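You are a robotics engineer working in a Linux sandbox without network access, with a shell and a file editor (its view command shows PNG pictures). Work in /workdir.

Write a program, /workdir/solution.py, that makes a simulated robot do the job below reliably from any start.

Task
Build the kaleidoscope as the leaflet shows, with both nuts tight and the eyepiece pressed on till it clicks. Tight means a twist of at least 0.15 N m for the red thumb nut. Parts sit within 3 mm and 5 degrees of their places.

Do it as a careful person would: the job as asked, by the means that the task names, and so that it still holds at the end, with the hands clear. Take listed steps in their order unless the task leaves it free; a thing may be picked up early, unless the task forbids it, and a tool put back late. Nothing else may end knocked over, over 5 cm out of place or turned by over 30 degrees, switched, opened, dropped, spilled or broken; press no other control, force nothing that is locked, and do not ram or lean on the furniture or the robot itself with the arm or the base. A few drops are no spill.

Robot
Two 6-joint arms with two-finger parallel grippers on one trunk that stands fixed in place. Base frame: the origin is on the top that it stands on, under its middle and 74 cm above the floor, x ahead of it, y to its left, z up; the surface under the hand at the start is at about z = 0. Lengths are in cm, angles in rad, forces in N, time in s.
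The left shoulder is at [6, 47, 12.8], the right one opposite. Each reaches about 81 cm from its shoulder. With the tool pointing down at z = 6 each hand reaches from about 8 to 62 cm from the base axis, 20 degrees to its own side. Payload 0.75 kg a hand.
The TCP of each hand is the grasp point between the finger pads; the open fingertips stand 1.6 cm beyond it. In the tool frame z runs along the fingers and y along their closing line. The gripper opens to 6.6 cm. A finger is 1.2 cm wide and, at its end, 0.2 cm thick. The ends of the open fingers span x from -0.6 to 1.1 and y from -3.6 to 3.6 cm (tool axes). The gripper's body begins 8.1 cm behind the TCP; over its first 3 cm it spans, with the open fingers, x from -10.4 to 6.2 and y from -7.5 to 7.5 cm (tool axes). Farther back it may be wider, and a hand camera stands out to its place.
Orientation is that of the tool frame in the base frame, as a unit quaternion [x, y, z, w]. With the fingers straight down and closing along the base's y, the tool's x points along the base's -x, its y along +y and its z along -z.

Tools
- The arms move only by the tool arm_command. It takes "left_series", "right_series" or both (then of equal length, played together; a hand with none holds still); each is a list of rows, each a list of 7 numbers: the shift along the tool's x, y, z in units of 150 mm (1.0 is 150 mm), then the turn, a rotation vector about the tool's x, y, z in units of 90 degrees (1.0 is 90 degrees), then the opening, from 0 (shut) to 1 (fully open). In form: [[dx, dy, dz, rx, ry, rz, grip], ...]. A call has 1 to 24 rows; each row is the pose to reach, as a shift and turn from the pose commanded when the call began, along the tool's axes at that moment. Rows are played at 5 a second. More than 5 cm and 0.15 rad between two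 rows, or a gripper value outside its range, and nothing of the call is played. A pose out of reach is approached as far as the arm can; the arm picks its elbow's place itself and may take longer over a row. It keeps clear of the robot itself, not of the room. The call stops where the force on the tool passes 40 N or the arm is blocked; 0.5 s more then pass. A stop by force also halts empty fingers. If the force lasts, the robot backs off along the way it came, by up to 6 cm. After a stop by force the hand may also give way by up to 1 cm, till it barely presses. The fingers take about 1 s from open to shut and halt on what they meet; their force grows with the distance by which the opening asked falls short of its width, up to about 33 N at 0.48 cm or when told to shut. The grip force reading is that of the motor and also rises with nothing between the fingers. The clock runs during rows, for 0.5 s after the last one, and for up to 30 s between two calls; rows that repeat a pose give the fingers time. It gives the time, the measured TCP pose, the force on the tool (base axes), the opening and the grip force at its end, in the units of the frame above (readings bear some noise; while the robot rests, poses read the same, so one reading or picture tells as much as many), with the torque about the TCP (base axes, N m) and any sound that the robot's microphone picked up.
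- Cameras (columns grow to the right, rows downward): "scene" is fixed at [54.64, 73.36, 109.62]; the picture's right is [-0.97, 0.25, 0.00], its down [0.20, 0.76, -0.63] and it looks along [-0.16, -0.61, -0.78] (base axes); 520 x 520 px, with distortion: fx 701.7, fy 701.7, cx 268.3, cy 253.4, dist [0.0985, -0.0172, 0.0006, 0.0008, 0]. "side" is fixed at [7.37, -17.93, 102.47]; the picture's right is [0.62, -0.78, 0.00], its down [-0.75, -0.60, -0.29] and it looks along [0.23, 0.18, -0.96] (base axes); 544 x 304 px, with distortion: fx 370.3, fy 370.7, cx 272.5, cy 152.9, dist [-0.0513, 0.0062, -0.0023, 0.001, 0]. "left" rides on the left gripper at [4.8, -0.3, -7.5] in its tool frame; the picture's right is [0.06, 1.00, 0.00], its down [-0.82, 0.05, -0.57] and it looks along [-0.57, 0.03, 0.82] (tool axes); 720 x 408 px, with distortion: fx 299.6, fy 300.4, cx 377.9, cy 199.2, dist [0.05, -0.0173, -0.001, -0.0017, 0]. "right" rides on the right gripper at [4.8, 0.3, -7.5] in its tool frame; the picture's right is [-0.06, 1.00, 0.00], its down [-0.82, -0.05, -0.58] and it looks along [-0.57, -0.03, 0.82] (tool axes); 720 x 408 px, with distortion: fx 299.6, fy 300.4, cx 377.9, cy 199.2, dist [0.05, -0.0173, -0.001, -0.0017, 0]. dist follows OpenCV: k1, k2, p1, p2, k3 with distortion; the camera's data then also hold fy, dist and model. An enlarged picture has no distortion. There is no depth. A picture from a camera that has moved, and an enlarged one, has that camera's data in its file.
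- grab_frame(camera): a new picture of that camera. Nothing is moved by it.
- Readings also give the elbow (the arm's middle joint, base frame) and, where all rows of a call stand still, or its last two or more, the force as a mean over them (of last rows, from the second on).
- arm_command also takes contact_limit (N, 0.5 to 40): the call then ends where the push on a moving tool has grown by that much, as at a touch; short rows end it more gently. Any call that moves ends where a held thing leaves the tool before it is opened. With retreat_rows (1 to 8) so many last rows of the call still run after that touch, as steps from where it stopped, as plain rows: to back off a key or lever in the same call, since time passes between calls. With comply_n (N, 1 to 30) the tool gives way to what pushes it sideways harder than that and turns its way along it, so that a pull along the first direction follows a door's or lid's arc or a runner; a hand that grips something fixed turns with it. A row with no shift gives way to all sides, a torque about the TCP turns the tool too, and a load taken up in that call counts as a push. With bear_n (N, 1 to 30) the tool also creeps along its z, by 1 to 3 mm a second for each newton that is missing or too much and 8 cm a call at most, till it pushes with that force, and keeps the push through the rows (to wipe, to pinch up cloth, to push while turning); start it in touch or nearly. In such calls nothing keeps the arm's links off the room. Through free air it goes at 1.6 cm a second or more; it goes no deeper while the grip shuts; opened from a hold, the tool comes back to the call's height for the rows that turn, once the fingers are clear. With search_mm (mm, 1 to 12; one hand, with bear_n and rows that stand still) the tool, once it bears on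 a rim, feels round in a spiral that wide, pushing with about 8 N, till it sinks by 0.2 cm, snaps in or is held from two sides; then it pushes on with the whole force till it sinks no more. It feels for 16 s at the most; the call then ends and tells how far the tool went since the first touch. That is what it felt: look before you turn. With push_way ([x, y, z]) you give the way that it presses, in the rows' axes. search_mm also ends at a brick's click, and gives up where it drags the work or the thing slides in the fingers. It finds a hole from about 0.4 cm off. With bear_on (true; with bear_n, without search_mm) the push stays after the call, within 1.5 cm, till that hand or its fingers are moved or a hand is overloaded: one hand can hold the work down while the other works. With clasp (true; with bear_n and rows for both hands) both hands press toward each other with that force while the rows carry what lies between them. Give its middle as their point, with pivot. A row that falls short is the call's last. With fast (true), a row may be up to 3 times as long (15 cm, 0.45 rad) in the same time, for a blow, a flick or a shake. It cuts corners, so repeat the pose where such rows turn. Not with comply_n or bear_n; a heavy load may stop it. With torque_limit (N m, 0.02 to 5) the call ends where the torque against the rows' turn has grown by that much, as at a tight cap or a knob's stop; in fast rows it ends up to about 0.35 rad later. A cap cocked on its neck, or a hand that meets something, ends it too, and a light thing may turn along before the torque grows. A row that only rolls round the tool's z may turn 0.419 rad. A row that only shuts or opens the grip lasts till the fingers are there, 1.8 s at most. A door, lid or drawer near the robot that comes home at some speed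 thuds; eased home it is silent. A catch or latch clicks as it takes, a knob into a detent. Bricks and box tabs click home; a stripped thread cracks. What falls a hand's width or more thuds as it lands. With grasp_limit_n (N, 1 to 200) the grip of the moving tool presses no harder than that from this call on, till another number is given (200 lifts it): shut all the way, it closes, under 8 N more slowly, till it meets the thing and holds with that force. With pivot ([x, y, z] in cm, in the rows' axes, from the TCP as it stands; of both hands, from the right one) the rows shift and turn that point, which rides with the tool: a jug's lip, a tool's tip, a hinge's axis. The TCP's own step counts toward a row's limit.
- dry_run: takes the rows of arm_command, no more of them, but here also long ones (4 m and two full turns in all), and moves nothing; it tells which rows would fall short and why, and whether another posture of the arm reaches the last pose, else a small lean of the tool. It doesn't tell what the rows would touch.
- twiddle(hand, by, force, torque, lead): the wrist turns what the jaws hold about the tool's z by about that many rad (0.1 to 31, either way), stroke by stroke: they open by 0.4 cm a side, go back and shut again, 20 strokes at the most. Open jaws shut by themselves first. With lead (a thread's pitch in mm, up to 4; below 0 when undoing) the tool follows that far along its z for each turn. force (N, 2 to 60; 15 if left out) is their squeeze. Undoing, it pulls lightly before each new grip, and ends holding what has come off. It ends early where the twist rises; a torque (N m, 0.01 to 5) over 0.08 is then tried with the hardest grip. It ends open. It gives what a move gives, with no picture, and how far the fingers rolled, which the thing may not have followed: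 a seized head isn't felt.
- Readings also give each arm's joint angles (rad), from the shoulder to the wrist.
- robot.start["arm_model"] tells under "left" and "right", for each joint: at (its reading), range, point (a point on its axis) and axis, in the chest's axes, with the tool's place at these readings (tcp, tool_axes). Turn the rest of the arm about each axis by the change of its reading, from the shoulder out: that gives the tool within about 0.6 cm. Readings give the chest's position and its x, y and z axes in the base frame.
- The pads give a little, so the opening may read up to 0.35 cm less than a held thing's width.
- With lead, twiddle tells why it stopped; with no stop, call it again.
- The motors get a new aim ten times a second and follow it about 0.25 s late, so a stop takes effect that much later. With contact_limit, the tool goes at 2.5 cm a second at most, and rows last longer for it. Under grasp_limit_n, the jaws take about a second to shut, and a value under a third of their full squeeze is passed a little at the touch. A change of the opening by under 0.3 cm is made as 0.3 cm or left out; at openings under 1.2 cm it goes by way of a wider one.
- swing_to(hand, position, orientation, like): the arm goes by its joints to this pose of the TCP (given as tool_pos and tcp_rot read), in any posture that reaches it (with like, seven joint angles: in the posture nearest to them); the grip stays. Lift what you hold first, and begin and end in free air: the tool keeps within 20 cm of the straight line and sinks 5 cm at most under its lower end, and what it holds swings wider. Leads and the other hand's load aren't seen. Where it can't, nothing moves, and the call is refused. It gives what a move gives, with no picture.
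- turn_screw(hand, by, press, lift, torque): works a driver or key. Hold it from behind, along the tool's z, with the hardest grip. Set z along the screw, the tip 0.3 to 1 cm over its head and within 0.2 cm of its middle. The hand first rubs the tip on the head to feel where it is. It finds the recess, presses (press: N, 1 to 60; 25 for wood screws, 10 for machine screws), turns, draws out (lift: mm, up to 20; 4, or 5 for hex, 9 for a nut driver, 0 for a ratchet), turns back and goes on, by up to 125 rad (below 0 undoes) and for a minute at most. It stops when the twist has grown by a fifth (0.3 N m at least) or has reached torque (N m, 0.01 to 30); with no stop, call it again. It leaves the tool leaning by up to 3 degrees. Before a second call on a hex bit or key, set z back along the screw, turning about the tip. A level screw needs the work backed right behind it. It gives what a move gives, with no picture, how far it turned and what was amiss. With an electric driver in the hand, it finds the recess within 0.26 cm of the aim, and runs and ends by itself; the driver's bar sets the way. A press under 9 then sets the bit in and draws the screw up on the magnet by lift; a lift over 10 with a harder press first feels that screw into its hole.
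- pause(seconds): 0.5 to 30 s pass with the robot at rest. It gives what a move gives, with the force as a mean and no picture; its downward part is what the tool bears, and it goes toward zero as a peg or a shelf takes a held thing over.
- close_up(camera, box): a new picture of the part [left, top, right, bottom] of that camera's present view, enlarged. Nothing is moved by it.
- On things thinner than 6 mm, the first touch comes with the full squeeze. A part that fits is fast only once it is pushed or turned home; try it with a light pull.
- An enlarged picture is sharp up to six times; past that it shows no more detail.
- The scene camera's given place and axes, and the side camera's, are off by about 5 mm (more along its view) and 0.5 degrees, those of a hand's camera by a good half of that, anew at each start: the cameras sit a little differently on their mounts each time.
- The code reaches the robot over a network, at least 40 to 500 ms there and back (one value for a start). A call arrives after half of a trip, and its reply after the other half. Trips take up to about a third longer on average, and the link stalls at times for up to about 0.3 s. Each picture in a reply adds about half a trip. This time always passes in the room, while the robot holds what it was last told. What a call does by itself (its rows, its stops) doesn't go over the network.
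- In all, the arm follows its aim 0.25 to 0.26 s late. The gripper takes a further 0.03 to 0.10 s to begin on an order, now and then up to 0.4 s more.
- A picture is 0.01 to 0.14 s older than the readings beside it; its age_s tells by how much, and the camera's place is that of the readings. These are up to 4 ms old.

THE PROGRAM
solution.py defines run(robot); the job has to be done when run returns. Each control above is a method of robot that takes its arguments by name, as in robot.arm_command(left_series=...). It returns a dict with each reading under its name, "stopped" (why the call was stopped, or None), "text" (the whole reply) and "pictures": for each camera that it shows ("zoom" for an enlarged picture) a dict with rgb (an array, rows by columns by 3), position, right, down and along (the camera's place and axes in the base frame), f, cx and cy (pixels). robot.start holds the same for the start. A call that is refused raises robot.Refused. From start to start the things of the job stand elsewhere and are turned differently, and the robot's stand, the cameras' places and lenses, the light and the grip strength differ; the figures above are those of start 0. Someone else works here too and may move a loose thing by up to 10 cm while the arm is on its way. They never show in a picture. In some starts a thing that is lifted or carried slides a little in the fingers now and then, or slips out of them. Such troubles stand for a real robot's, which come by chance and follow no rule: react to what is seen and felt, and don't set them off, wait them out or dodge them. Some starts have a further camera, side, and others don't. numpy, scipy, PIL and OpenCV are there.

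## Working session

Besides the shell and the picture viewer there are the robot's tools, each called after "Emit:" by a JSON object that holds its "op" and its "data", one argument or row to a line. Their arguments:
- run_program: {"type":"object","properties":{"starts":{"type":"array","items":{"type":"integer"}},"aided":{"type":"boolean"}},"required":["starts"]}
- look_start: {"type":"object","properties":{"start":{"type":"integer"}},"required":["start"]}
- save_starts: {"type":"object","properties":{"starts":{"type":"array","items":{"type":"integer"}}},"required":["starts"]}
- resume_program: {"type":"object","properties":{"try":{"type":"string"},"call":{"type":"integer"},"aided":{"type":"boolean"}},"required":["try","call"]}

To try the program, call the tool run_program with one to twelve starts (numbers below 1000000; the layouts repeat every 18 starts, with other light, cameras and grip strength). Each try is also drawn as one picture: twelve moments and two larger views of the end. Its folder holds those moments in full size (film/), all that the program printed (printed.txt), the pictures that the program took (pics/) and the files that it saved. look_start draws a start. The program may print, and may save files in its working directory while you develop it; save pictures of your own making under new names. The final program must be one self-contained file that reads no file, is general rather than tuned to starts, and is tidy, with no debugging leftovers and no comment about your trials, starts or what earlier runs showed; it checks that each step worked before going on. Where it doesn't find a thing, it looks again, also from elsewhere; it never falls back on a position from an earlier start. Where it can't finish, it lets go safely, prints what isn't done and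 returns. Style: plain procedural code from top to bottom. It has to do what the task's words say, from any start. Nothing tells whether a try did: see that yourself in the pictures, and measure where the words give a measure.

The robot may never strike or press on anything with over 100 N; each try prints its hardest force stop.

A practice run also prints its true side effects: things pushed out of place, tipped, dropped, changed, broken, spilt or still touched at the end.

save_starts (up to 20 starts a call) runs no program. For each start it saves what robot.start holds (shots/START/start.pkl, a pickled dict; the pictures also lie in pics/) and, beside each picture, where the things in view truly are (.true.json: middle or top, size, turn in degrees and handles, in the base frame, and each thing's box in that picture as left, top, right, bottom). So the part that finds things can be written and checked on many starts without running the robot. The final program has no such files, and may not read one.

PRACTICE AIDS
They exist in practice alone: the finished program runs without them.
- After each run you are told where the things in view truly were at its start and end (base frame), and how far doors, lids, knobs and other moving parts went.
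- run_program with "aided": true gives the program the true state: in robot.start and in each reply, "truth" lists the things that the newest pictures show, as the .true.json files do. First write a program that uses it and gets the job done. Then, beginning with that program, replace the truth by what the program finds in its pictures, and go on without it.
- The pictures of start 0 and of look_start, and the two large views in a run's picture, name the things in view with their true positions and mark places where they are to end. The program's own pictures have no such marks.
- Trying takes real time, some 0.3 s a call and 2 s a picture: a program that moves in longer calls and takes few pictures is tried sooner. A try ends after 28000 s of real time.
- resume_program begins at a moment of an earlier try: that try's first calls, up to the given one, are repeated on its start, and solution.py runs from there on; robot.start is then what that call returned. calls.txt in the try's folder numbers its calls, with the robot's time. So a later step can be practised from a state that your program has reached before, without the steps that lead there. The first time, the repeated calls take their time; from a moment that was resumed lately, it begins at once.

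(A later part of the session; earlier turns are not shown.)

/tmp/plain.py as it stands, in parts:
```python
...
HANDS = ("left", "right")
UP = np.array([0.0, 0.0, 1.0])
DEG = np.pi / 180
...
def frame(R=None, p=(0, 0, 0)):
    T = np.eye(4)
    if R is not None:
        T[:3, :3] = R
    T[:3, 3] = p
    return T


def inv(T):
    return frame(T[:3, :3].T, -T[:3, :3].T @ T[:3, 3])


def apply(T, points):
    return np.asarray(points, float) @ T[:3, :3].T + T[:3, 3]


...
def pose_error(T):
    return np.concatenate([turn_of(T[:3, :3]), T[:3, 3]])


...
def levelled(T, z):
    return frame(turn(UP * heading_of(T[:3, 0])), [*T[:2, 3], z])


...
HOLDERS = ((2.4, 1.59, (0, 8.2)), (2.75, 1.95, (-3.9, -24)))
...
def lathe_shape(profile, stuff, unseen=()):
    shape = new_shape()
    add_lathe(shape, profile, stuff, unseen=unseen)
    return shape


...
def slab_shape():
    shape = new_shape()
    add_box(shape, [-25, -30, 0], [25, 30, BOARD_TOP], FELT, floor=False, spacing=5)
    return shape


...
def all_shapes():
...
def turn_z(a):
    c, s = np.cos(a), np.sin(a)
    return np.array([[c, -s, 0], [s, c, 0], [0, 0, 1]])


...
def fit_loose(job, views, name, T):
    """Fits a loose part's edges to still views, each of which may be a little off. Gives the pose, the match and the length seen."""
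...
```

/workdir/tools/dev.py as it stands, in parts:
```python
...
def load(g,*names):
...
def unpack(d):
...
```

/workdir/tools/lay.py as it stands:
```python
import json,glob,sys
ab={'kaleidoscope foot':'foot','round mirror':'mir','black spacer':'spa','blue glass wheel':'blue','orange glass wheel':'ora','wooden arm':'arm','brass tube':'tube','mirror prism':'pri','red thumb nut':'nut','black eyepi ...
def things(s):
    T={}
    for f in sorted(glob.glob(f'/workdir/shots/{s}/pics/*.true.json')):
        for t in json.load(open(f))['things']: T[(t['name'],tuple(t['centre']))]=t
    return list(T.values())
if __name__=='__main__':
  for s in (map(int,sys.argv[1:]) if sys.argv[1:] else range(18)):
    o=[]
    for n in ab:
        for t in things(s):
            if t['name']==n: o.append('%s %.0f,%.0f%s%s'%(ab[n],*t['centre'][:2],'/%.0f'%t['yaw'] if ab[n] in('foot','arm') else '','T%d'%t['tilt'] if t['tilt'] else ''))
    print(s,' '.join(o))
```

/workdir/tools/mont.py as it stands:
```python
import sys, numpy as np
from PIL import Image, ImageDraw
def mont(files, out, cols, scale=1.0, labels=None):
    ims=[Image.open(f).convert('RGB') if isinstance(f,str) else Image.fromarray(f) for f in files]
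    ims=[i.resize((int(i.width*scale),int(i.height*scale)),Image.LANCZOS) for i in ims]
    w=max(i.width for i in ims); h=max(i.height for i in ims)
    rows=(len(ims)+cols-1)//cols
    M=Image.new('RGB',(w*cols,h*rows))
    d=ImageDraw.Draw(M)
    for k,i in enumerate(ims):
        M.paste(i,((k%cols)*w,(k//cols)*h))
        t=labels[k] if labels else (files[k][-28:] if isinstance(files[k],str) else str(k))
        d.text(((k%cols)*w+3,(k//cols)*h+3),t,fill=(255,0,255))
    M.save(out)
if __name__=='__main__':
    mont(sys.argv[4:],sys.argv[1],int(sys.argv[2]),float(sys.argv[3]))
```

View /workdir/view/sv.png

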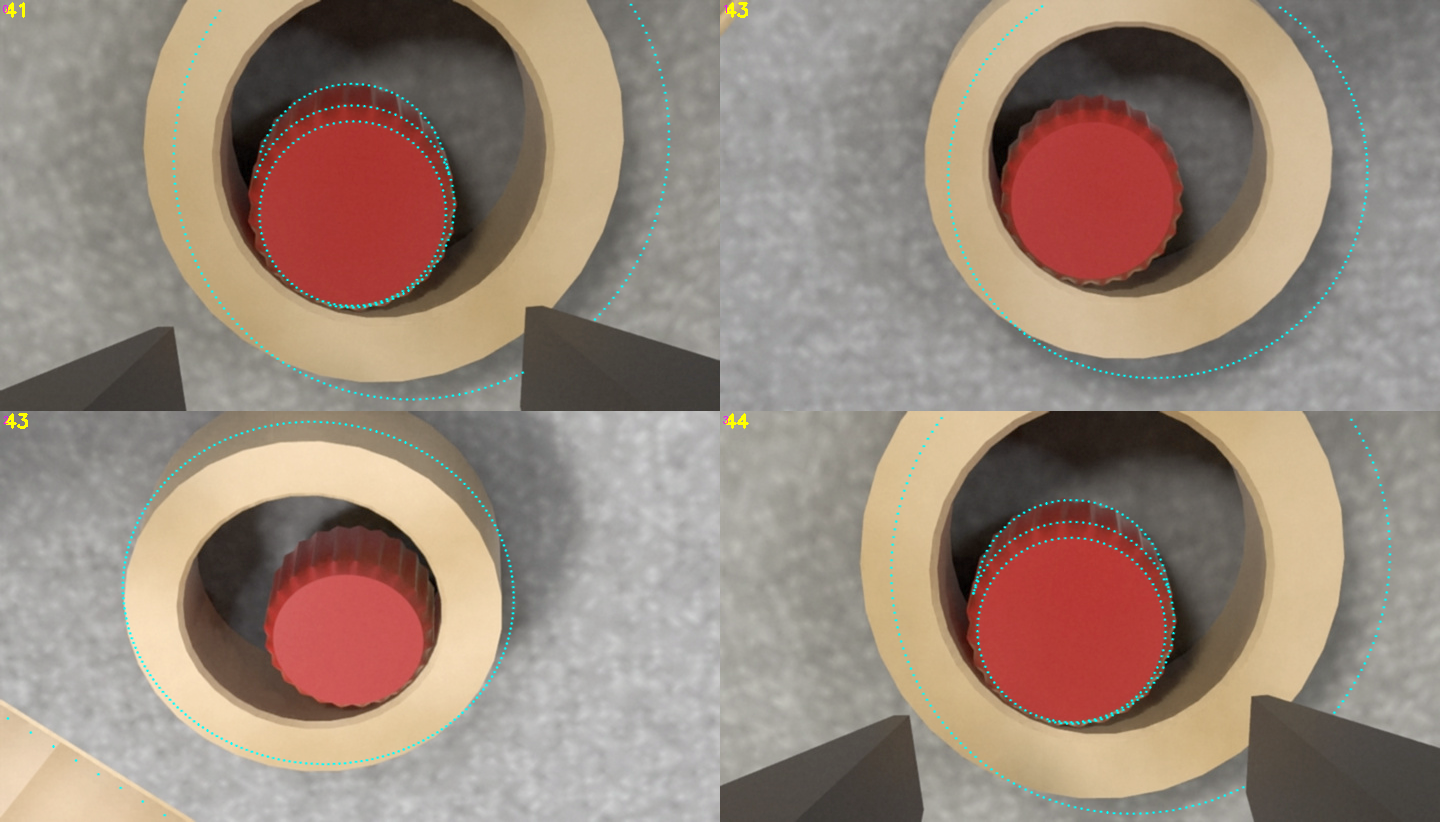

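```bash
cd /workdir && cat > /tmp/q4.py <<'E'
from dev import *
from lay import things
load(globals(),'00','10','20','25','30','40','45','50','55','60','62')
def ring(o,i,h):
    s=lathe_shape([(i,0),(o,0),(o,h),(i,h),(i,0)],None); s.solids=[]; s.balls=np.zeros((0,4)); return s
job=SimpleNamespace(shapes=all_shapes())
for k in (0,1,3,5,7,9,11,12,16):
    d=pickle.load(open(glob.glob('runs/020_start%d/d001*'%k)[0],'rb')); d2=pickle.load(open(glob.glob('runs/020_start%d/d002*'%k)[0],'rb'))
    V=[unpack(v) for v in d['views'] if v['camera'] in HANDS]; job.poses=dict(d2['poses']); job.poses.pop('orange wheel',None)
    th=things(k); b=[t for t in th if 'board' in t['name']][0]; f=[t for t in th if 'foot' in t['name']][0]
    B=frame(turn_z((b['yaw']+90)*DEG),[*b['centre'][:2],0]); F=frame(turn_z(f['yaw']*DEG),[*f['centre'][:2],1]); Bt=job.poses['foot']@inv(F)@B
    o='%2d board err %s'%(k,(pose_error(inv(Bt)@job.poses['board'])[2:5]*[57,10,10]).round(1))
    job.shapes['board']=slab_shape()
    for outer,inner,at in HOLDERS:
        job.shapes['r']=ring(outer,inner,2.2); T=job.poses['board']@frame(None,[*at,1.0])
        T,m,L=fit_loose(job,V,'r',T); T,m,L=fit_loose(job,V,'r',levelled(T,1.0)); c=apply(T,UP*2.2)
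        o+=' | %.2f est %s true %s'%(m,apply(inv(job.poses['board']),c).round(2),apply(inv(Bt),c)[:2].round(2))
    print(o)
E
./py /tmp/q4.py
```

```text
 0 board err [ 0.   2.4 -1.1] | 0.75 est [-0.18  7.92  3.19] true [0.05 7.81] | 0.74 est [ -3.68 -24.6    2.88] true [ -3.43 -24.71]
 1 board err [ 0.1  0.  -0.4] | 0.62 est [-0.18  7.86  3.07] true [-0.2   7.82] | 0.48 est [ -3.79 -24.67   2.98] true [ -3.73 -24.71]
 3 board err [ 0.4  1.3 -0.6] | 0.79 est [-0.03  8.14  3.23] true [0.05 8.08] | 0.76 est [ -3.72 -24.28   2.85] true [ -3.43 -24.36]
 5 board err [0.  0.2 1.1] | 0.80 est [0.04 7.87 3.32] true [0.06 7.98] | 0.77 est [ -3.57 -24.6    2.97] true [ -3.54 -24.5 ]
 7 board err [-0.3  0.4 -1.4] | 0.76 est [-0.06  7.97  3.28] true [0.02 7.83] | 0.35 est [ -3.62 -24.37   2.9 ] true [ -3.72 -24.49]
 9 board err [-0.2  0.6 -1.8] | 0.77 est [-0.11  8.15  3.29] true [-0.01  7.97] | 0.72 est [ -3.42 -24.36   2.85] true [ -3.45 -24.53]
11 board err [ 0.  -0.9  2.2] | 0.78 est [0.04 7.93 3.17] true [-0.06  8.15] | 0.82 est [ -3.45 -24.62   2.87] true [ -3.53 -24.4 ]
12 board err [ 0.1 -0.1 -2.3] | 0.77 est [0.08 8.19 3.25] true [0.05 7.96] | 0.37 est [ -3.64 -24.3    2.94] true [ -3.59 -24.54]
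16 board err [-0.1 -0.4 -0.9] | 0.71 est [-0.03  8.08  3.28] true [-0.06  7.98] | 0.71 est [ -3.45 -24.39   3.12] true [ -3.54 -24.48]
```

```bash
cd /workdir && wc -l src/*.py && cat src/70_work.py
```

```text
   19 src/00_head.py
   89 src/10_geometry.py
  127 src/20_solids.py
  161 src/25_shapes.py
  203 src/30_vision.py
  113 src/40_arm.py
  116 src/45_moves.py
  114 src/50_look.py
  176 src/55_find.py
  215 src/60_plan.py
  173 src/62_survey.py
  272 src/70_work.py
   84 src/80_run.py
 1862 total


# ---------------------------------------------------------------- close looks

def carry_mounted(job):
    for name, seat in job.seats.items():
        job.poses[name] = job.poses[PARTS[name].host] @ seat


def tie_for(job, hand, name, doubted):
    """What is known of a body's pose: it is held, seated, the foot, or lies where it was last seen."""
    arm, T = job.arms[hand], job.poses[name]
    if name == arm.load:
        return tie(name, hand, arm.load_pose, [2, 6, 3], [0.3, 0.12, 0.3], inv(arm.load_pose) @ frame(None, PAD))
    if name == "foot":
        return tie(name, "base", levelled(T, BOARD_TOP), [0.25, 0.25, 2], [0.5, 0.5, 0.12])
    if name in job.seats:
        return tie(name, PARTS[name].host, job.seats[name], *((2.5, [0.15, 0.15, 0.4]) if doubted else PARTS[name].play))
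    return tie(name, "base", T, [2, 2, 8], [0.8, 0.8, 0.12], frame(T[:3, :3].T, middle_of(job, name, np.eye(4))))


def other_poses(job, hand, name, doubted):
    """How else a part may be, against what holds it: slid or swung in the fingers, or higher or lower in its seat."""
    arm, spec = job.arms[hand], PARTS.get(name)
    if name == arm.load:
        return [frame(turn_y(angle), PAD + [x, 0, z]) @ shifted(arm.load_pose, -PAD)
                for angle, x, z in product((0, -0.25, 0.25), (0, -0.6, 0.6), (0, -0.6, 0.6))]
    if doubted:
        return [frame(job.seats[name][:3, :3], spec.seat[:3, 3] + UP * height) for height in np.arange(0, spec.entry + 0.4, 0.4)]
    return []


def best_relative(job, views, fit, tied, others):
    """Tries a tied part at other poses; gives the one that the pictures confirm clearly better, if any."""
    def merit(result):
        share, length = match(result, tied.name)
        return (share - 0.4) * length

    best, found = 1.2 * max(merit(fit), 0) + 1, None
    for relative in others:
        poses = {**fit.poses, tied.name: fit.poses[tied.anchor] @ relative}
        ties = [SimpleNamespace(**{**vars(tied), "relative": relative})]
        trial = adjust(poses, job.shapes, [(view, tied.name) for view in views], ties, 0.3)
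        if merit(trial) > best:
            best, found = merit(trial), inv(fit.poses[tied.anchor]) @ trial.poses[tied.name]
    return found


def in_view(job, camera, point):
    x, y, z = apply(inv(job.poses[camera] @ job.mounts[camera]), point)
    return abs(x) < z and abs(y) < 0.6 * z


def sight(job, hand, names, doubted=False):
    """Fits these bodies to new pictures from both hands, as seen from this hand. Gives how well each of them matches.

    With doubted, the last of them may well be out of its seat.
    """
    arm, watcher, last = job.arms[hand], other(hand), names[-1]
    while names[0] in job.seats:
        names = [PARTS[names[0]].host] + names
    points = np.vstack([points_of(job, name)[::9] for name in names])
    cameras = [hand] + [watcher] * bool("foot" in names and in_view(job, watcher, points.mean(0)))
    views = [close_view(job, camera, points) for camera in cameras]
    ties = [tie(watcher, "base", job.poses[watcher], 0.2, 0.1)] + [tie_for(job, hand, name, doubted and name == last) for name in names]
    poses, sightings = dict(job.poses), [(view, name) for view in views for name in names]
    if names[0] != arm.load:
        shift = best_shift(views[-1], names[0], poses, job.shapes, 1.5)[0]
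        along = (poses[cameras[-1]] @ views[-1].mount)[:3, 3] - poses[names[0]][:3, 3]
        shift -= along * shift[2] / max(along[2], 0.4 * size(along))
        for name in [names[0]] + list(job.seats) * (names[0] == "foot"):
            poses[name] = shifted(poses[name], shift)
    fit = adjust(poses, job.shapes, sightings, ties, 0.3)
    if match(fit, last)[0] < SURE:
        relative = best_relative(job, views, fit, ties[-1], other_poses(job, hand, last, doubted))
        if relative is not None:
            ties[-1].relative = relative
            fit = adjust({**fit.poses, last: fit.poses[ties[-1].anchor] @ relative}, job.shapes, sightings, ties, 0.3)
    matches = {name: match(fit, name)[0] for name in names}
    for name in (name for name in names if matches[name] > SEEN):
        job.poses[name] = fit.poses[name]
        if name == arm.load:
            arm.load_pose = inv(job.poses[hand]) @ fit.poses[name]
        elif name in job.seats:
            job.seats[name] = inv(fit.poses[PARTS[name].host]) @ fit.poses[name]
    carry_mounted(job)
    return matches


def stand_by(job, hands=HANDS):
    """Takes empty hands aside, to where their cameras watch the foot, and opens them."""
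    for hand in (hand for hand in hands if not job.arms[hand].load):
        heading = -80 * DEG if hand == "left" else 80 * DEG
        goal = looking_pose(job, hand, job.poses["foot"][:3, 3] + UP * 7, heading, 33 * DEG, 44)
        if size(goal[:3, 3] - job.poses[hand][:3, 3]) > 4 and travel(job, hand, goal) and job.arms[hand].opening < FULL_GAP:
            set_opening(job, hand, FULL_GAP)


def lose(job, name):
    job.last_seen[name] = job.poses.pop(name)[:3, 3]
    job.seats.pop(name, None)


def height_over_seat(job, name):
    return (inv(seat_of(job, name)) @ job.poses[name])[2, 3]


def sits_right(job, name):
    """Whether a part, as last seen, stands straight in its seat or, if it is a nut, on its thread."""
    off = inv(seat_of(job, name)) @ job.poses[name]
    turned = size(turn_of(off[:3, :3])) if name == "arm" else lean_of(off)
    return size(off[:2, 3]) < 0.25 and -0.3 < off[2, 3] < PARTS[name].thread + 0.25 and turned < 4 * DEG


def is_seated(job, hand, name):
    """Looks whether a part sits right. If it doesn't, it is noted as loose or as lost."""
    if sight(job, hand, [name], doubted=True)[name] <= SEEN:
        lose(job, name)
    elif not sits_right(job, name):
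        job.seats.pop(name)
    return name in job.seats


# ---------------------------------------------------------------- handling parts

def grips_it(job, hand):
    arm = job.arms[hand]
    return arm.opening == 0 and abs(arm.gap - arm.load_width + 0.12) < 0.4


def let_go(job, hand, opening):
    arm = job.arms[hand]
    arm.load, arm.opening = None, opening
    follow(job, hand, [arm.joints])
    glide(job, hand, job.poses[hand] @ BACK)


def pick_up(job, name, move):
    """Takes a part and lifts it. If it isn't where it was seen, it is noted as moved or lost."""
    hand, arm, lift = move.hand, job.arms[move.hand], lift_for(job, name)
    arm.opening, arm.load_width, planned = move.opening, move.width, job.poses[name] @ move.grip
    if travel(job, hand, planned @ BACK) and sight(job, hand, [name])[name] > SEEN:
        goal = job.poses[name] @ move.grip
        if size(goal[:3, 3] - planned[:3, 3]) > 0.8:
            return False
        if not glide(job, hand, goal)["stopped"] and settle(job, hand, goal, 0.12):
            set_opening(job, hand, 0)
        if grips_it(job, hand):
            arm.load, arm.load_pose = name, inv(job.poses[hand]) @ job.poses[name]
            glide(job, hand, shifted(job.poses[hand], UP * lift), 1.0)
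        if grips_it(job, hand):
            return True
        let_go(job, hand, move.opening)
    lose(job, name)
    return False


def put_down(job, hand, name, place, opening):
    """Sets the held part down at a place on the table or the board."""
    arm = job.arms[hand]
    if travel(job, hand, shifted(place @ inv(arm.load_pose), UP * 2.5)) and grips_it(job, hand):
        sight(job, hand, [name])
        glide(job, hand, shifted(place @ inv(arm.load_pose), UP * 0.3))
        glide(job, hand, shifted(place @ inv(arm.load_pose), UP * -0.15), 0.8)
        job.poses[name] = shifted(job.poses[name], UP * (place[2, 3] - job.poses[name][2, 3]))
        let_go(job, hand, opening)


def set_aside(job, hand, name):
    """Frees a hand of a part that didn't get to its place: it is put down somewhere else, unless it has slipped out."""
    arm = job.arms[hand]
    held = SimpleNamespace(pose=inv(arm.load_pose), width=arm.load_width, spares=(0.8,), least=-0.2, cost=0)
    for place in sum(spare_places(job, name), []):
        way = grips_it(job, hand) and ways_to_hold(job, name, place, LIFT, [held]).get((hand, 0))
        if way:
            put_down(job, hand, name, place @ frame(turn_z(way.spin)), way.opening)
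    if arm.load:
        let_go(job, hand, min(arm.load_width + 0.8, FULL_GAP))
        lose(job, name)


def lower_in(job, hand, name, goal):
    """Lowers the held part in short steps; where it catches on a rim, the hand feels for the way in."""
    spec, arm = PARTS[name], job.arms[hand]
    for height in list(np.arange(spec.entry - 0.6, spec.short + 0.1, -1.4)) + [spec.short - 0.2]:
        stopped = glide(job, hand, goal(height), 0.8)["stopped"]
        if not grips_it(job, hand):
            return False
        if stopped or height_over_seat(job, name) > height + 0.42:
            play(job, hand, [np.zeros(6)], bear_n=8, search_mm=4, push_way=(arm.command[:3, :3].T @ -UP).tolist())
            break
    return grips_it(job, hand) and height_over_seat(job, name) < spec.short + 0.3


def insert(job, hand, name, spin):
    """Brings the held part over its seat and lowers it in."""
    spec, arm = PARTS[name], job.arms[hand]

    def goal(height):
        return seat_of(job, name) @ frame(turn_z(spin), UP * height) @ inv(arm.load_pose)

    for _ in range(4):
        planned = goal(spec.entry + 1.7)
        if strain(arm, joints_for(arm, planned)) == np.inf or not travel(job, hand, planned) or not grips_it(job, hand):
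            return False
        matches = sight(job, hand, [spec.host, name])
        if matches["foot"] <= SEEN and not find_foot_again(job):
            return False
        if min(matches.values()) <= SEEN or size(goal(spec.entry + 1.7)[:3, 3] - planned[:3, 3]) > 1.2:
            continue
        glide(job, hand, goal(spec.entry + 0.35))
        settle(job, hand, goal(spec.entry + 0.35), point=arm.load_pose[:3, 3])
        if lower_in(job, hand, name, goal):
            return True
        if not grips_it(job, hand):
            return False
        glide(job, hand, shifted(job.poses[hand], UP * (spec.entry + 1.7 - height_over_seat(job, name))), 0.8)
    return False


def screw_down(job, name):
    """Turns a nut that stands on its thread, stroke by stroke, till the twist shows that it is tight."""
    def goal(height=0.0):
        nut = apply(seat_of(job, name), UP * (height_over_seat(job, name) + height + 0.35 + TIP))
        q = readings_for(arm, frame(tool_turn(0), nut) @ small_pose(arm.errors[6:12]))
        return true_pose(arm, np.append(q[:5], -2.8))

    hand = min(HANDS, key=lambda h: size(job.poses[name][:3, 3] - job.arms[h].shoulder))
    arm = job.arms[hand]
    stand_by(job)
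    arm.opening, arm.load_width = 3.6, PARTS[name].width
    if not travel(job, hand, goal(2.5)):
        return False
    for stroke in range(14):
        if min(sight(job, hand, [name], doubted=True).values()) <= SEEN:
            break
        glide(job, hand, goal())
        settle(job, hand, goal())
        set_opening(job, hand, 0)
        if not grips_it(job, hand):
            break
        if height_over_seat(job, name) > 0.5:
            follow(job, hand, [arm.joints], push=-UP * 4)
        if roll(job, hand, 2.8 - arm.joints[5], torque_limit=0.25)["stopped"]:
            let_go(job, hand, 3.4)
            return is_seated(job, hand, name) and height_over_seat(job, name) < 0.2
        set_opening(job, hand, 3.3)
        roll(job, hand, -2.8 - arm.joints[5])
    let_go(job, hand, 3.4)
    is_seated(job, hand, name)
    return False


def press_on(job, name):
    """Presses on a part with both fingertips, harder and harder, till it clicks."""
    ways = ways_to_hold(job, name, job.poses[name], 0, presses(job.shapes[name].cloud[:, 2].max() + 0.5))
    if ways and not job.clicked:
        (hand, _), way = min(ways.items(), key=lambda item: item[1].cost + item[1].grip.cost)
        arm, stance = job.arms[hand], frame(turn_z(way.spin)) @ way.grip.pose
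        stand_by(job)
        arm.opening = way.opening
        if not travel(job, hand, job.poses[name] @ stance @ BACK) or not is_seated(job, hand, name):
            return False
        goal = job.poses[name] @ stance
        glide(job, hand, goal)
        settle(job, hand, goal)
        for force in range(6, 45, 5):
            if follow(job, hand, [readings_for(arm, shifted(goal, UP * -0.5))], push=-UP * force)["stopped"] or job.clicked:
                break
        glide(job, hand, goal @ BACK)
        return is_seated(job, hand, name) and job.clicked
    return job.clicked
```

```bash
cd /workdir && cat src/80_run.py src/60_plan.py
```

```text
# ---------------------------------------------------------------- the job

def new_job(robot):
    start = robot.start
    job = SimpleNamespace(robot=robot, arms={hand: new_arm(start, hand) for hand in HANDS}, shapes=all_shapes(),
                          poses={"base": np.eye(4)}, mounts={}, seats={}, last_seen={}, greys={}, clicked=False,
                          undone=list(PARTS), rng=np.random.default_rng(0))
    for camera, picture in start["pictures"].items():
        job.mounts[camera] = job.arms[camera].read_mount if camera in HANDS else np.eye(4)
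        job.poses[camera] = camera_pose(picture)
    take_readings(job, start)
    return job


def mount_part(job, name):
    """Takes a part from wherever it is to its seat. Tells whether it is seen there."""
    spec = PARTS[name]
    for _ in range(12):
        if name not in job.poses and not search_for(job, name):
            return False
        if sits_right(job, name):
            job.seats[name] = inv(job.poses[spec.host]) @ job.poses[name]
            return True
        move = plan_move(job, name)
        if move is None:
            lose(job, name)
            continue
        hand, job.clicked = move.hand, False
        stand_by(job)
        if not pick_up(job, name, move):
            continue
        if move.place is not None:
            put_down(job, hand, name, move.place @ frame(turn_z(move.spin)), move.release)
        elif insert(job, hand, name, move.spin):
            job.seats[name] = spec.seat @ frame(turn_z(move.spin), UP * spec.thread)
            let_go(job, hand, move.release)
            carry_mounted(job)
            if is_seated(job, hand, name):
                return True
        if job.arms[hand].load:
            set_aside(job, hand, name)
    return False


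def do_step(job, name):
    """One step of the leaflet: the part is seated, then a nut is tightened and the eyepiece pressed home."""
    for _ in range(4):
        if name not in job.seats and not mount_part(job, name):
            return False
        if screw_down(job, name) if PARTS[name].thread else name != "eyepiece" or press_on(job, name):
            return True
    return False


def build(job):
    views = survey(job)
    if views is None:
        print("The board and the foot were not found.")
        return
    for name in sorted(PARTS, key=FINDING_ORDER.index):
        if not find_at(job, name, likely_places(job, views, name, grid(MIDDLE, TABLE, 0.5), (0,))):
            search_for(job, name)
    while job.undone and do_step(job, job.undone[0]):
        job.undone.pop(0)


def clear_hands(job):
    for hand, arm in job.arms.items():
        if arm.load:
            set_aside(job, hand, arm.load)
    if "board" in job.poses:
        stand_by(job)


def run(robot):
    job = new_job(robot)
    for task in (build, clear_hands):
        try:
            task(job)
        except robot.Refused as refusal:
            print("The robot refused a call:", refusal)
    print("Not done: " + ", ".join(job.undone) + "." if job.undone else "The kaleidoscope is built.")


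# ---------------------------------------------------------------- keeping clear of things

LIFT, HIGH = 3.5, 13.0
BACK = frame(None, [0, 0, -4.0])


def points_of(job, name):
    return apply(job.poses[name], job.shapes[name].cloud)


def ground_at(job, points, margin=0.0):
    on_board = (np.abs(apply(inv(job.poses["board"]), points)[..., :2]) < np.array([25, 30]) + margin).all(-1)
    return np.where(on_board, BOARD_TOP, 0.0)


def obstacles(job, hand, name=None, pose=None):
    """Points on all that this hand has to keep clear of, with the part called name at the given pose."""
    poses = {**job.poses, name: pose}
    arm, neighbour = job.arms[hand], job.arms[other(hand)]
    bodies = [(job.shapes[n], poses[n]) for n in poses if n in job.shapes and (n != arm.load or n == name)]
    bodies += arm_bodies(neighbour, neighbour.joints, neighbour.gap) + arm_bodies(arm, arm.joints, arm.gap)[3:] + [TRUNK]
    return cKDTree(np.vstack([apply(T, shape.cloud) for shape, T in bodies]))


def clearances(job, tree, shape, T, enough, floor=0.0):
    """How far each solid of a body is from the obstacles, the ground and the height floor, up to enough."""
    rooms, back = [], inv(T)
    for solid in shape.solids:
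        middle, room = apply(T, solid.middle), enough
        if middle[2] - solid.radius - enough < max(BOARD_TOP, floor):
            corners = apply(T, solid.corners)
            room = min(room, (corners[:, 2] - np.maximum(ground_at(job, corners, 0.4), floor)).min())
        near = tree.query_ball_point(middle, solid.radius + enough, return_sorted=False)
        if near:
            room = min(room, (apply(back, tree.data[near]) @ solid.planes[:, :3].T + solid.planes[:, 3]).max(1).min())
        rooms.append(room)
    return np.array(rooms)


def room_at(job, hand, tree, q, enough, floor=0.0):
    arm = job.arms[hand]
    T = true_pose(arm, q)
    room = clearances(job, tree, hand_shape(round(max(arm.gap, arm.opening), 1)), T, enough, floor).min()
    return min(room, clearances(job, tree, job.shapes[arm.load], T @ arm.load_pose, enough).min()) if arm.load else room


def raised(arm, T, height):
    q = readings_for(arm, shifted(T, UP * height))
    return q + max(0.25 - q[2], 0) * np.array([0, -0.5, 1, 0, -0.5, 0])


def travel(job, hand, goal, margin=1.6):
    """Goes to a pose by a free way: low with a load, else over all that may stand unseen. Tells whether it got there."""
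    arm = job.arms[hand]
    regain_command(job, hand)
    tree, first, last = obstacles(job, hand), arm.joints, readings_for(arm, goal)
    near_first, near_last = (room_at(job, hand, tree, q, margin) - 0.3 for q in (first, last))
    rises = sorted(product((0, 3, 7, 12, 18), (0, 3, 7, 12, 18), (0, 0.25, 0.6)), key=lambda r: r[0] + 0.8 * r[1] + 30 * r[2])
    wishes = [(margin, HIGH)] * (not arm.load and size((goal - job.poses[hand])[:2, 3]) > 4) + [(margin, 0), (margin / 2.5, 0)]
    for (wanted, floor), (rise, descent, arch) in product(wishes, rises):
        a, b = raised(arm, job.poses[hand], rise), raised(arm, goal, descent)
        if rise * (np.abs(a - first).max() > 1.2) or descent * (np.abs(b - last).max() > 1.2):
            continue
        top = (a + b) / 2 - [0, arch, 0, 0, 0, 0]
        across = joint_line(a, top) + joint_line(top, b) if arch else joint_line(a, b)
        up = joint_line(first, a) + [a] if rise else []
        down = [b] + joint_line(b, last) if descent else []
        legs = (([a] + across[::-1], wanted, floor), (up, near_first, 0), (down, near_last, 0))
        if all(room_at(job, hand, tree, q, wanted, low) >= min(needed, wanted) for leg, needed, low in legs for q in leg):
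            return not follow(job, hand, up + across + down)["stopped"]
    return False


# ---------------------------------------------------------------- choosing grips

def grips(name, awkward):
    """How a part can be held: the tool's pose in its frame, the width gripped, the spare openings and the least room allowed.

    The awkward grips, by the very top or from end to end, are for a part that lies in a tight place.
    """
    spec, result = PARTS[name], []
    leans = range(-45, 46, 15) if "wheel" in name or name == "arm" else range(-150, 151, 15)
    for side, lean in product((0, 180) if name == "arm" else (0,), leans):
        R = tool_turn(side * DEG, lean * DEG)
        T = frame(R, UP * spec.holds[abs(lean) > 90] - R @ PAD)
        result.append(SimpleNamespace(pose=T, width=spec.width, spares=(1.7, 0.8), least=0.15, cost=abs(lean) / 60))
        if awkward and lean % 90 == 0:
            back = 0.6 if "nut" in name and lean == 0 else 0.25
            result.append(SimpleNamespace(pose=T @ frame(None, -UP * back), width=spec.width, spares=(0.8, 0.35), least=-0.2, cost=4))
    if awkward and name in SMALL and name != "eyepiece":
        for sign in (-1, 1):
            R = np.array([[0, 0, 1], [sign, 0, 0], [0, sign, 0]])
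            result.append(SimpleNamespace(pose=frame(R, UP * 0.9 - R @ PAD), width=1.85, spares=(1.7, 0.8), least=0.15, cost=2))
    return result


def presses(height):
    """How the lowest edges of the fingertips can stand at this height on a part's axis, in the form of its grips."""
    result = []
    for lean in range(-45, 46, 15):
        R = tool_turn(0, lean * DEG)
        T = frame(R, UP * height - R @ [0.4 + 0.5 * np.sign(lean), 0, TIP])
        result.append(SimpleNamespace(pose=T, width=2.0, spares=(0,), least=0.15, cost=abs(lean) / 20))
    return result


def crowding(job, tree, grip, opening, stations):
    """The cost of what is near the hand at these poses; the fingers may come nearer than the rest of it."""
    shape = hand_shape(opening)
    fingers = np.isin(np.arange(len(shape.solids)), (0, 2))
    rooms = np.full(len(fingers), 1.5)
    for T in stations:
        rooms = np.minimum(rooms, clearances(job, tree, shape, T, 1.5))
        if (rooms < np.where(fingers, grip.least, 0.25)).any():
            return np.inf
    return np.where(fingers, 0.25 * np.maximum(1 / (rooms + 0.15 - grip.least) - 1.6, 0), 1 / rooms.clip(0.2) - 1 / 1.5).sum()


def ways_to_hold(job, name, pose, rise, choice):
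    """For each hand and grip that can hold a part at this pose: the best spin about the part's axis, opening and cost."""
    ways = {}
    for hand, arm in job.arms.items():
        tree = obstacles(job, hand, name, pose)
        for k, grip in enumerate(choice):
            options = []
            for spin in [0.0] if name == "arm" else np.arange(24) * 15 * DEG:
                T = pose @ frame(turn_z(spin)) @ grip.pose
                cameras = apply(T, [[6.2, 0, -7], [-9.4, 0, -10]])
                if T[2, 2] < 0.05 and abs(T[2, 1]) < 0.6 and cameras[:, 2].min() > 0.5:
                    stations = [T, T @ BACK, shifted(T, UP * rise)]
                    postures = [joints_for(arm, S) for S in stations]
                    if np.ptp(postures, axis=0).max() < 1:
                        low_over_table = any(point[2] < 4 and ground_at(job, point) == 0 for point in cameras)
                        cost = max(strain(arm, q) for q in postures) + 2 * abs(T[2, 1]) + 2 * low_over_table
                        stations += [shifted(T, UP * rise * share) for share in (0.25, 0.6)]
                        options += [(cost + 0.7 * n, spin, spare, stations) for n, spare in enumerate(grip.spares)]
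            best = np.inf
            for cost, spin, spare, stations in sorted(options, key=lambda option: option[0]):
                if cost < best - 0.2:
                    opening = min(round(grip.width + spare, 1), FULL_GAP)
                    cost += crowding(job, tree, grip, opening, stations)
                    if cost < best:
                        best, ways[hand, k] = cost, SimpleNamespace(cost=cost, spin=spin, opening=opening, grip=grip)
    return ways


def best_move(picks, stops):
    """The cheapest way to take a part in one grip from where it is to one of the stops."""
    moves = [SimpleNamespace(cost=pick.cost + pick.grip.cost + stop.ways[key].cost + stop.to_go, hand=key[0], place=stop.place,
                             grip=frame(turn_z(pick.spin)) @ pick.grip.pose, spin=stop.ways[key].spin - pick.spin,
                             width=pick.grip.width, opening=pick.opening, release=stop.ways[key].opening)
             for stop in stops for key, pick in picks.items() if key in stop.ways]
    return min(moves, key=lambda move: move.cost, default=None)


def free_spots(job, name, count):
    """Level places for a part, on the board or before it, clear of all else and handy for both arms."""
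    cells = grid([30, 0, 0], [20, 30], 2.0).reshape(-1, 3)
    cells = cells[np.abs(apply(inv(job.poses["board"]), cells)[:, 1]) < 26]
    radius = np.linalg.norm(job.shapes[name].cloud[:, :2], axis=1).max()
    radius = max(radius, job.shapes[name].cloud[:, 2].max() / 2) + 1.5
    cells[:, 2] = ground_at(job, cells, radius)
    cells = cells[cells[:, 2] == ground_at(job, cells, -radius)]
    things = np.vstack([points_of(job, n) for n in job.poses if n in job.shapes and n != name] + [TRUNK[0].cloud])
    room = cKDTree(things[things[:, 2] < 14, :2]).query(cells[:, :2])[0] - radius
    farthest = np.max([np.linalg.norm((cells - arm.shoulder)[:, :2], axis=1) for arm in job.arms.values()], axis=0)
    merit = np.where(room > 0, np.minimum(room, 6) - 0.4 * np.maximum(farthest - 54, 0) + cells[:, 2], -np.inf)
    spots = []
    while len(spots) < count and merit.max() > -np.inf:
        spots.append(cells[merit.argmax()])
        merit[np.linalg.norm(cells - spots[-1], axis=1) < 10] = -np.inf
    return spots


def spare_places(job, name):
    """Groups of poses in which a part can be left for a while: upright, lying and upside down."""
    spots, cloud = free_spots(job, name, 5), job.shapes[name].cloud
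    radius, height = np.linalg.norm(cloud[:, :2], axis=1).max(), cloud[:, 2].max()
    upright = [frame(turn_z(k * np.pi / 2), spot) for spot in spots for k in range(4 if name == "arm" else 1)]
    lying = [[frame(turn_z(k * np.pi / 4) @ turn_y(np.pi / 2), spot + UP * radius) @ frame(None, -UP * height / 2) for k in range(8)]
             for spot in spots[:3]]
    upside_down = [frame(turn_y(np.pi), spot + UP * height) for spot in spots]
    return [upright] if "wheel" in name or name == "arm" else [upright, *lying, upside_down]


def seat_of(job, name):
    return job.poses[PARTS[name].host] @ PARTS[name].seat


def lift_for(job, name):
    """How far a part has to go straight up to come free."""
    x, y, height = (inv(seat_of(job, name)) @ job.poses[name])[:3, 3]
    return max(LIFT, PARTS[name].entry + 1.7 - height) if np.hypot(x, y) < 1 else LIFT


def plan_move(job, name, awkward=False):
    """The next move of a part: to its seat if one grip does that, else to a place from where it can be taken further."""
    spec, choice = PARTS[name], grips(name, awkward)
    picks = ways_to_hold(job, name, job.poses[name], lift_for(job, name), choice)
    puts = ways_to_hold(job, name, shifted(seat_of(job, name), UP * spec.short), spec.entry + 1.5, choice)
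    stops = [SimpleNamespace(place=None, ways=puts, to_go=0.0)]
    move = best_move(picks, stops)
    if picks and puts and (not move or move.cost > 6):
        for places in spare_places(job, name):
            for place in places:
                ways = ways_to_hold(job, name, place, LIFT, choice)
                onward = best_move(ways, stops)
                if onward:
                    stops.append(SimpleNamespace(place=place, ways=ways, to_go=onward.cost + 1))
            move = best_move(picks, stops)
            if move and move.cost < 10:
                break
    return move if move or awkward else plan_move(job, name, True)
```

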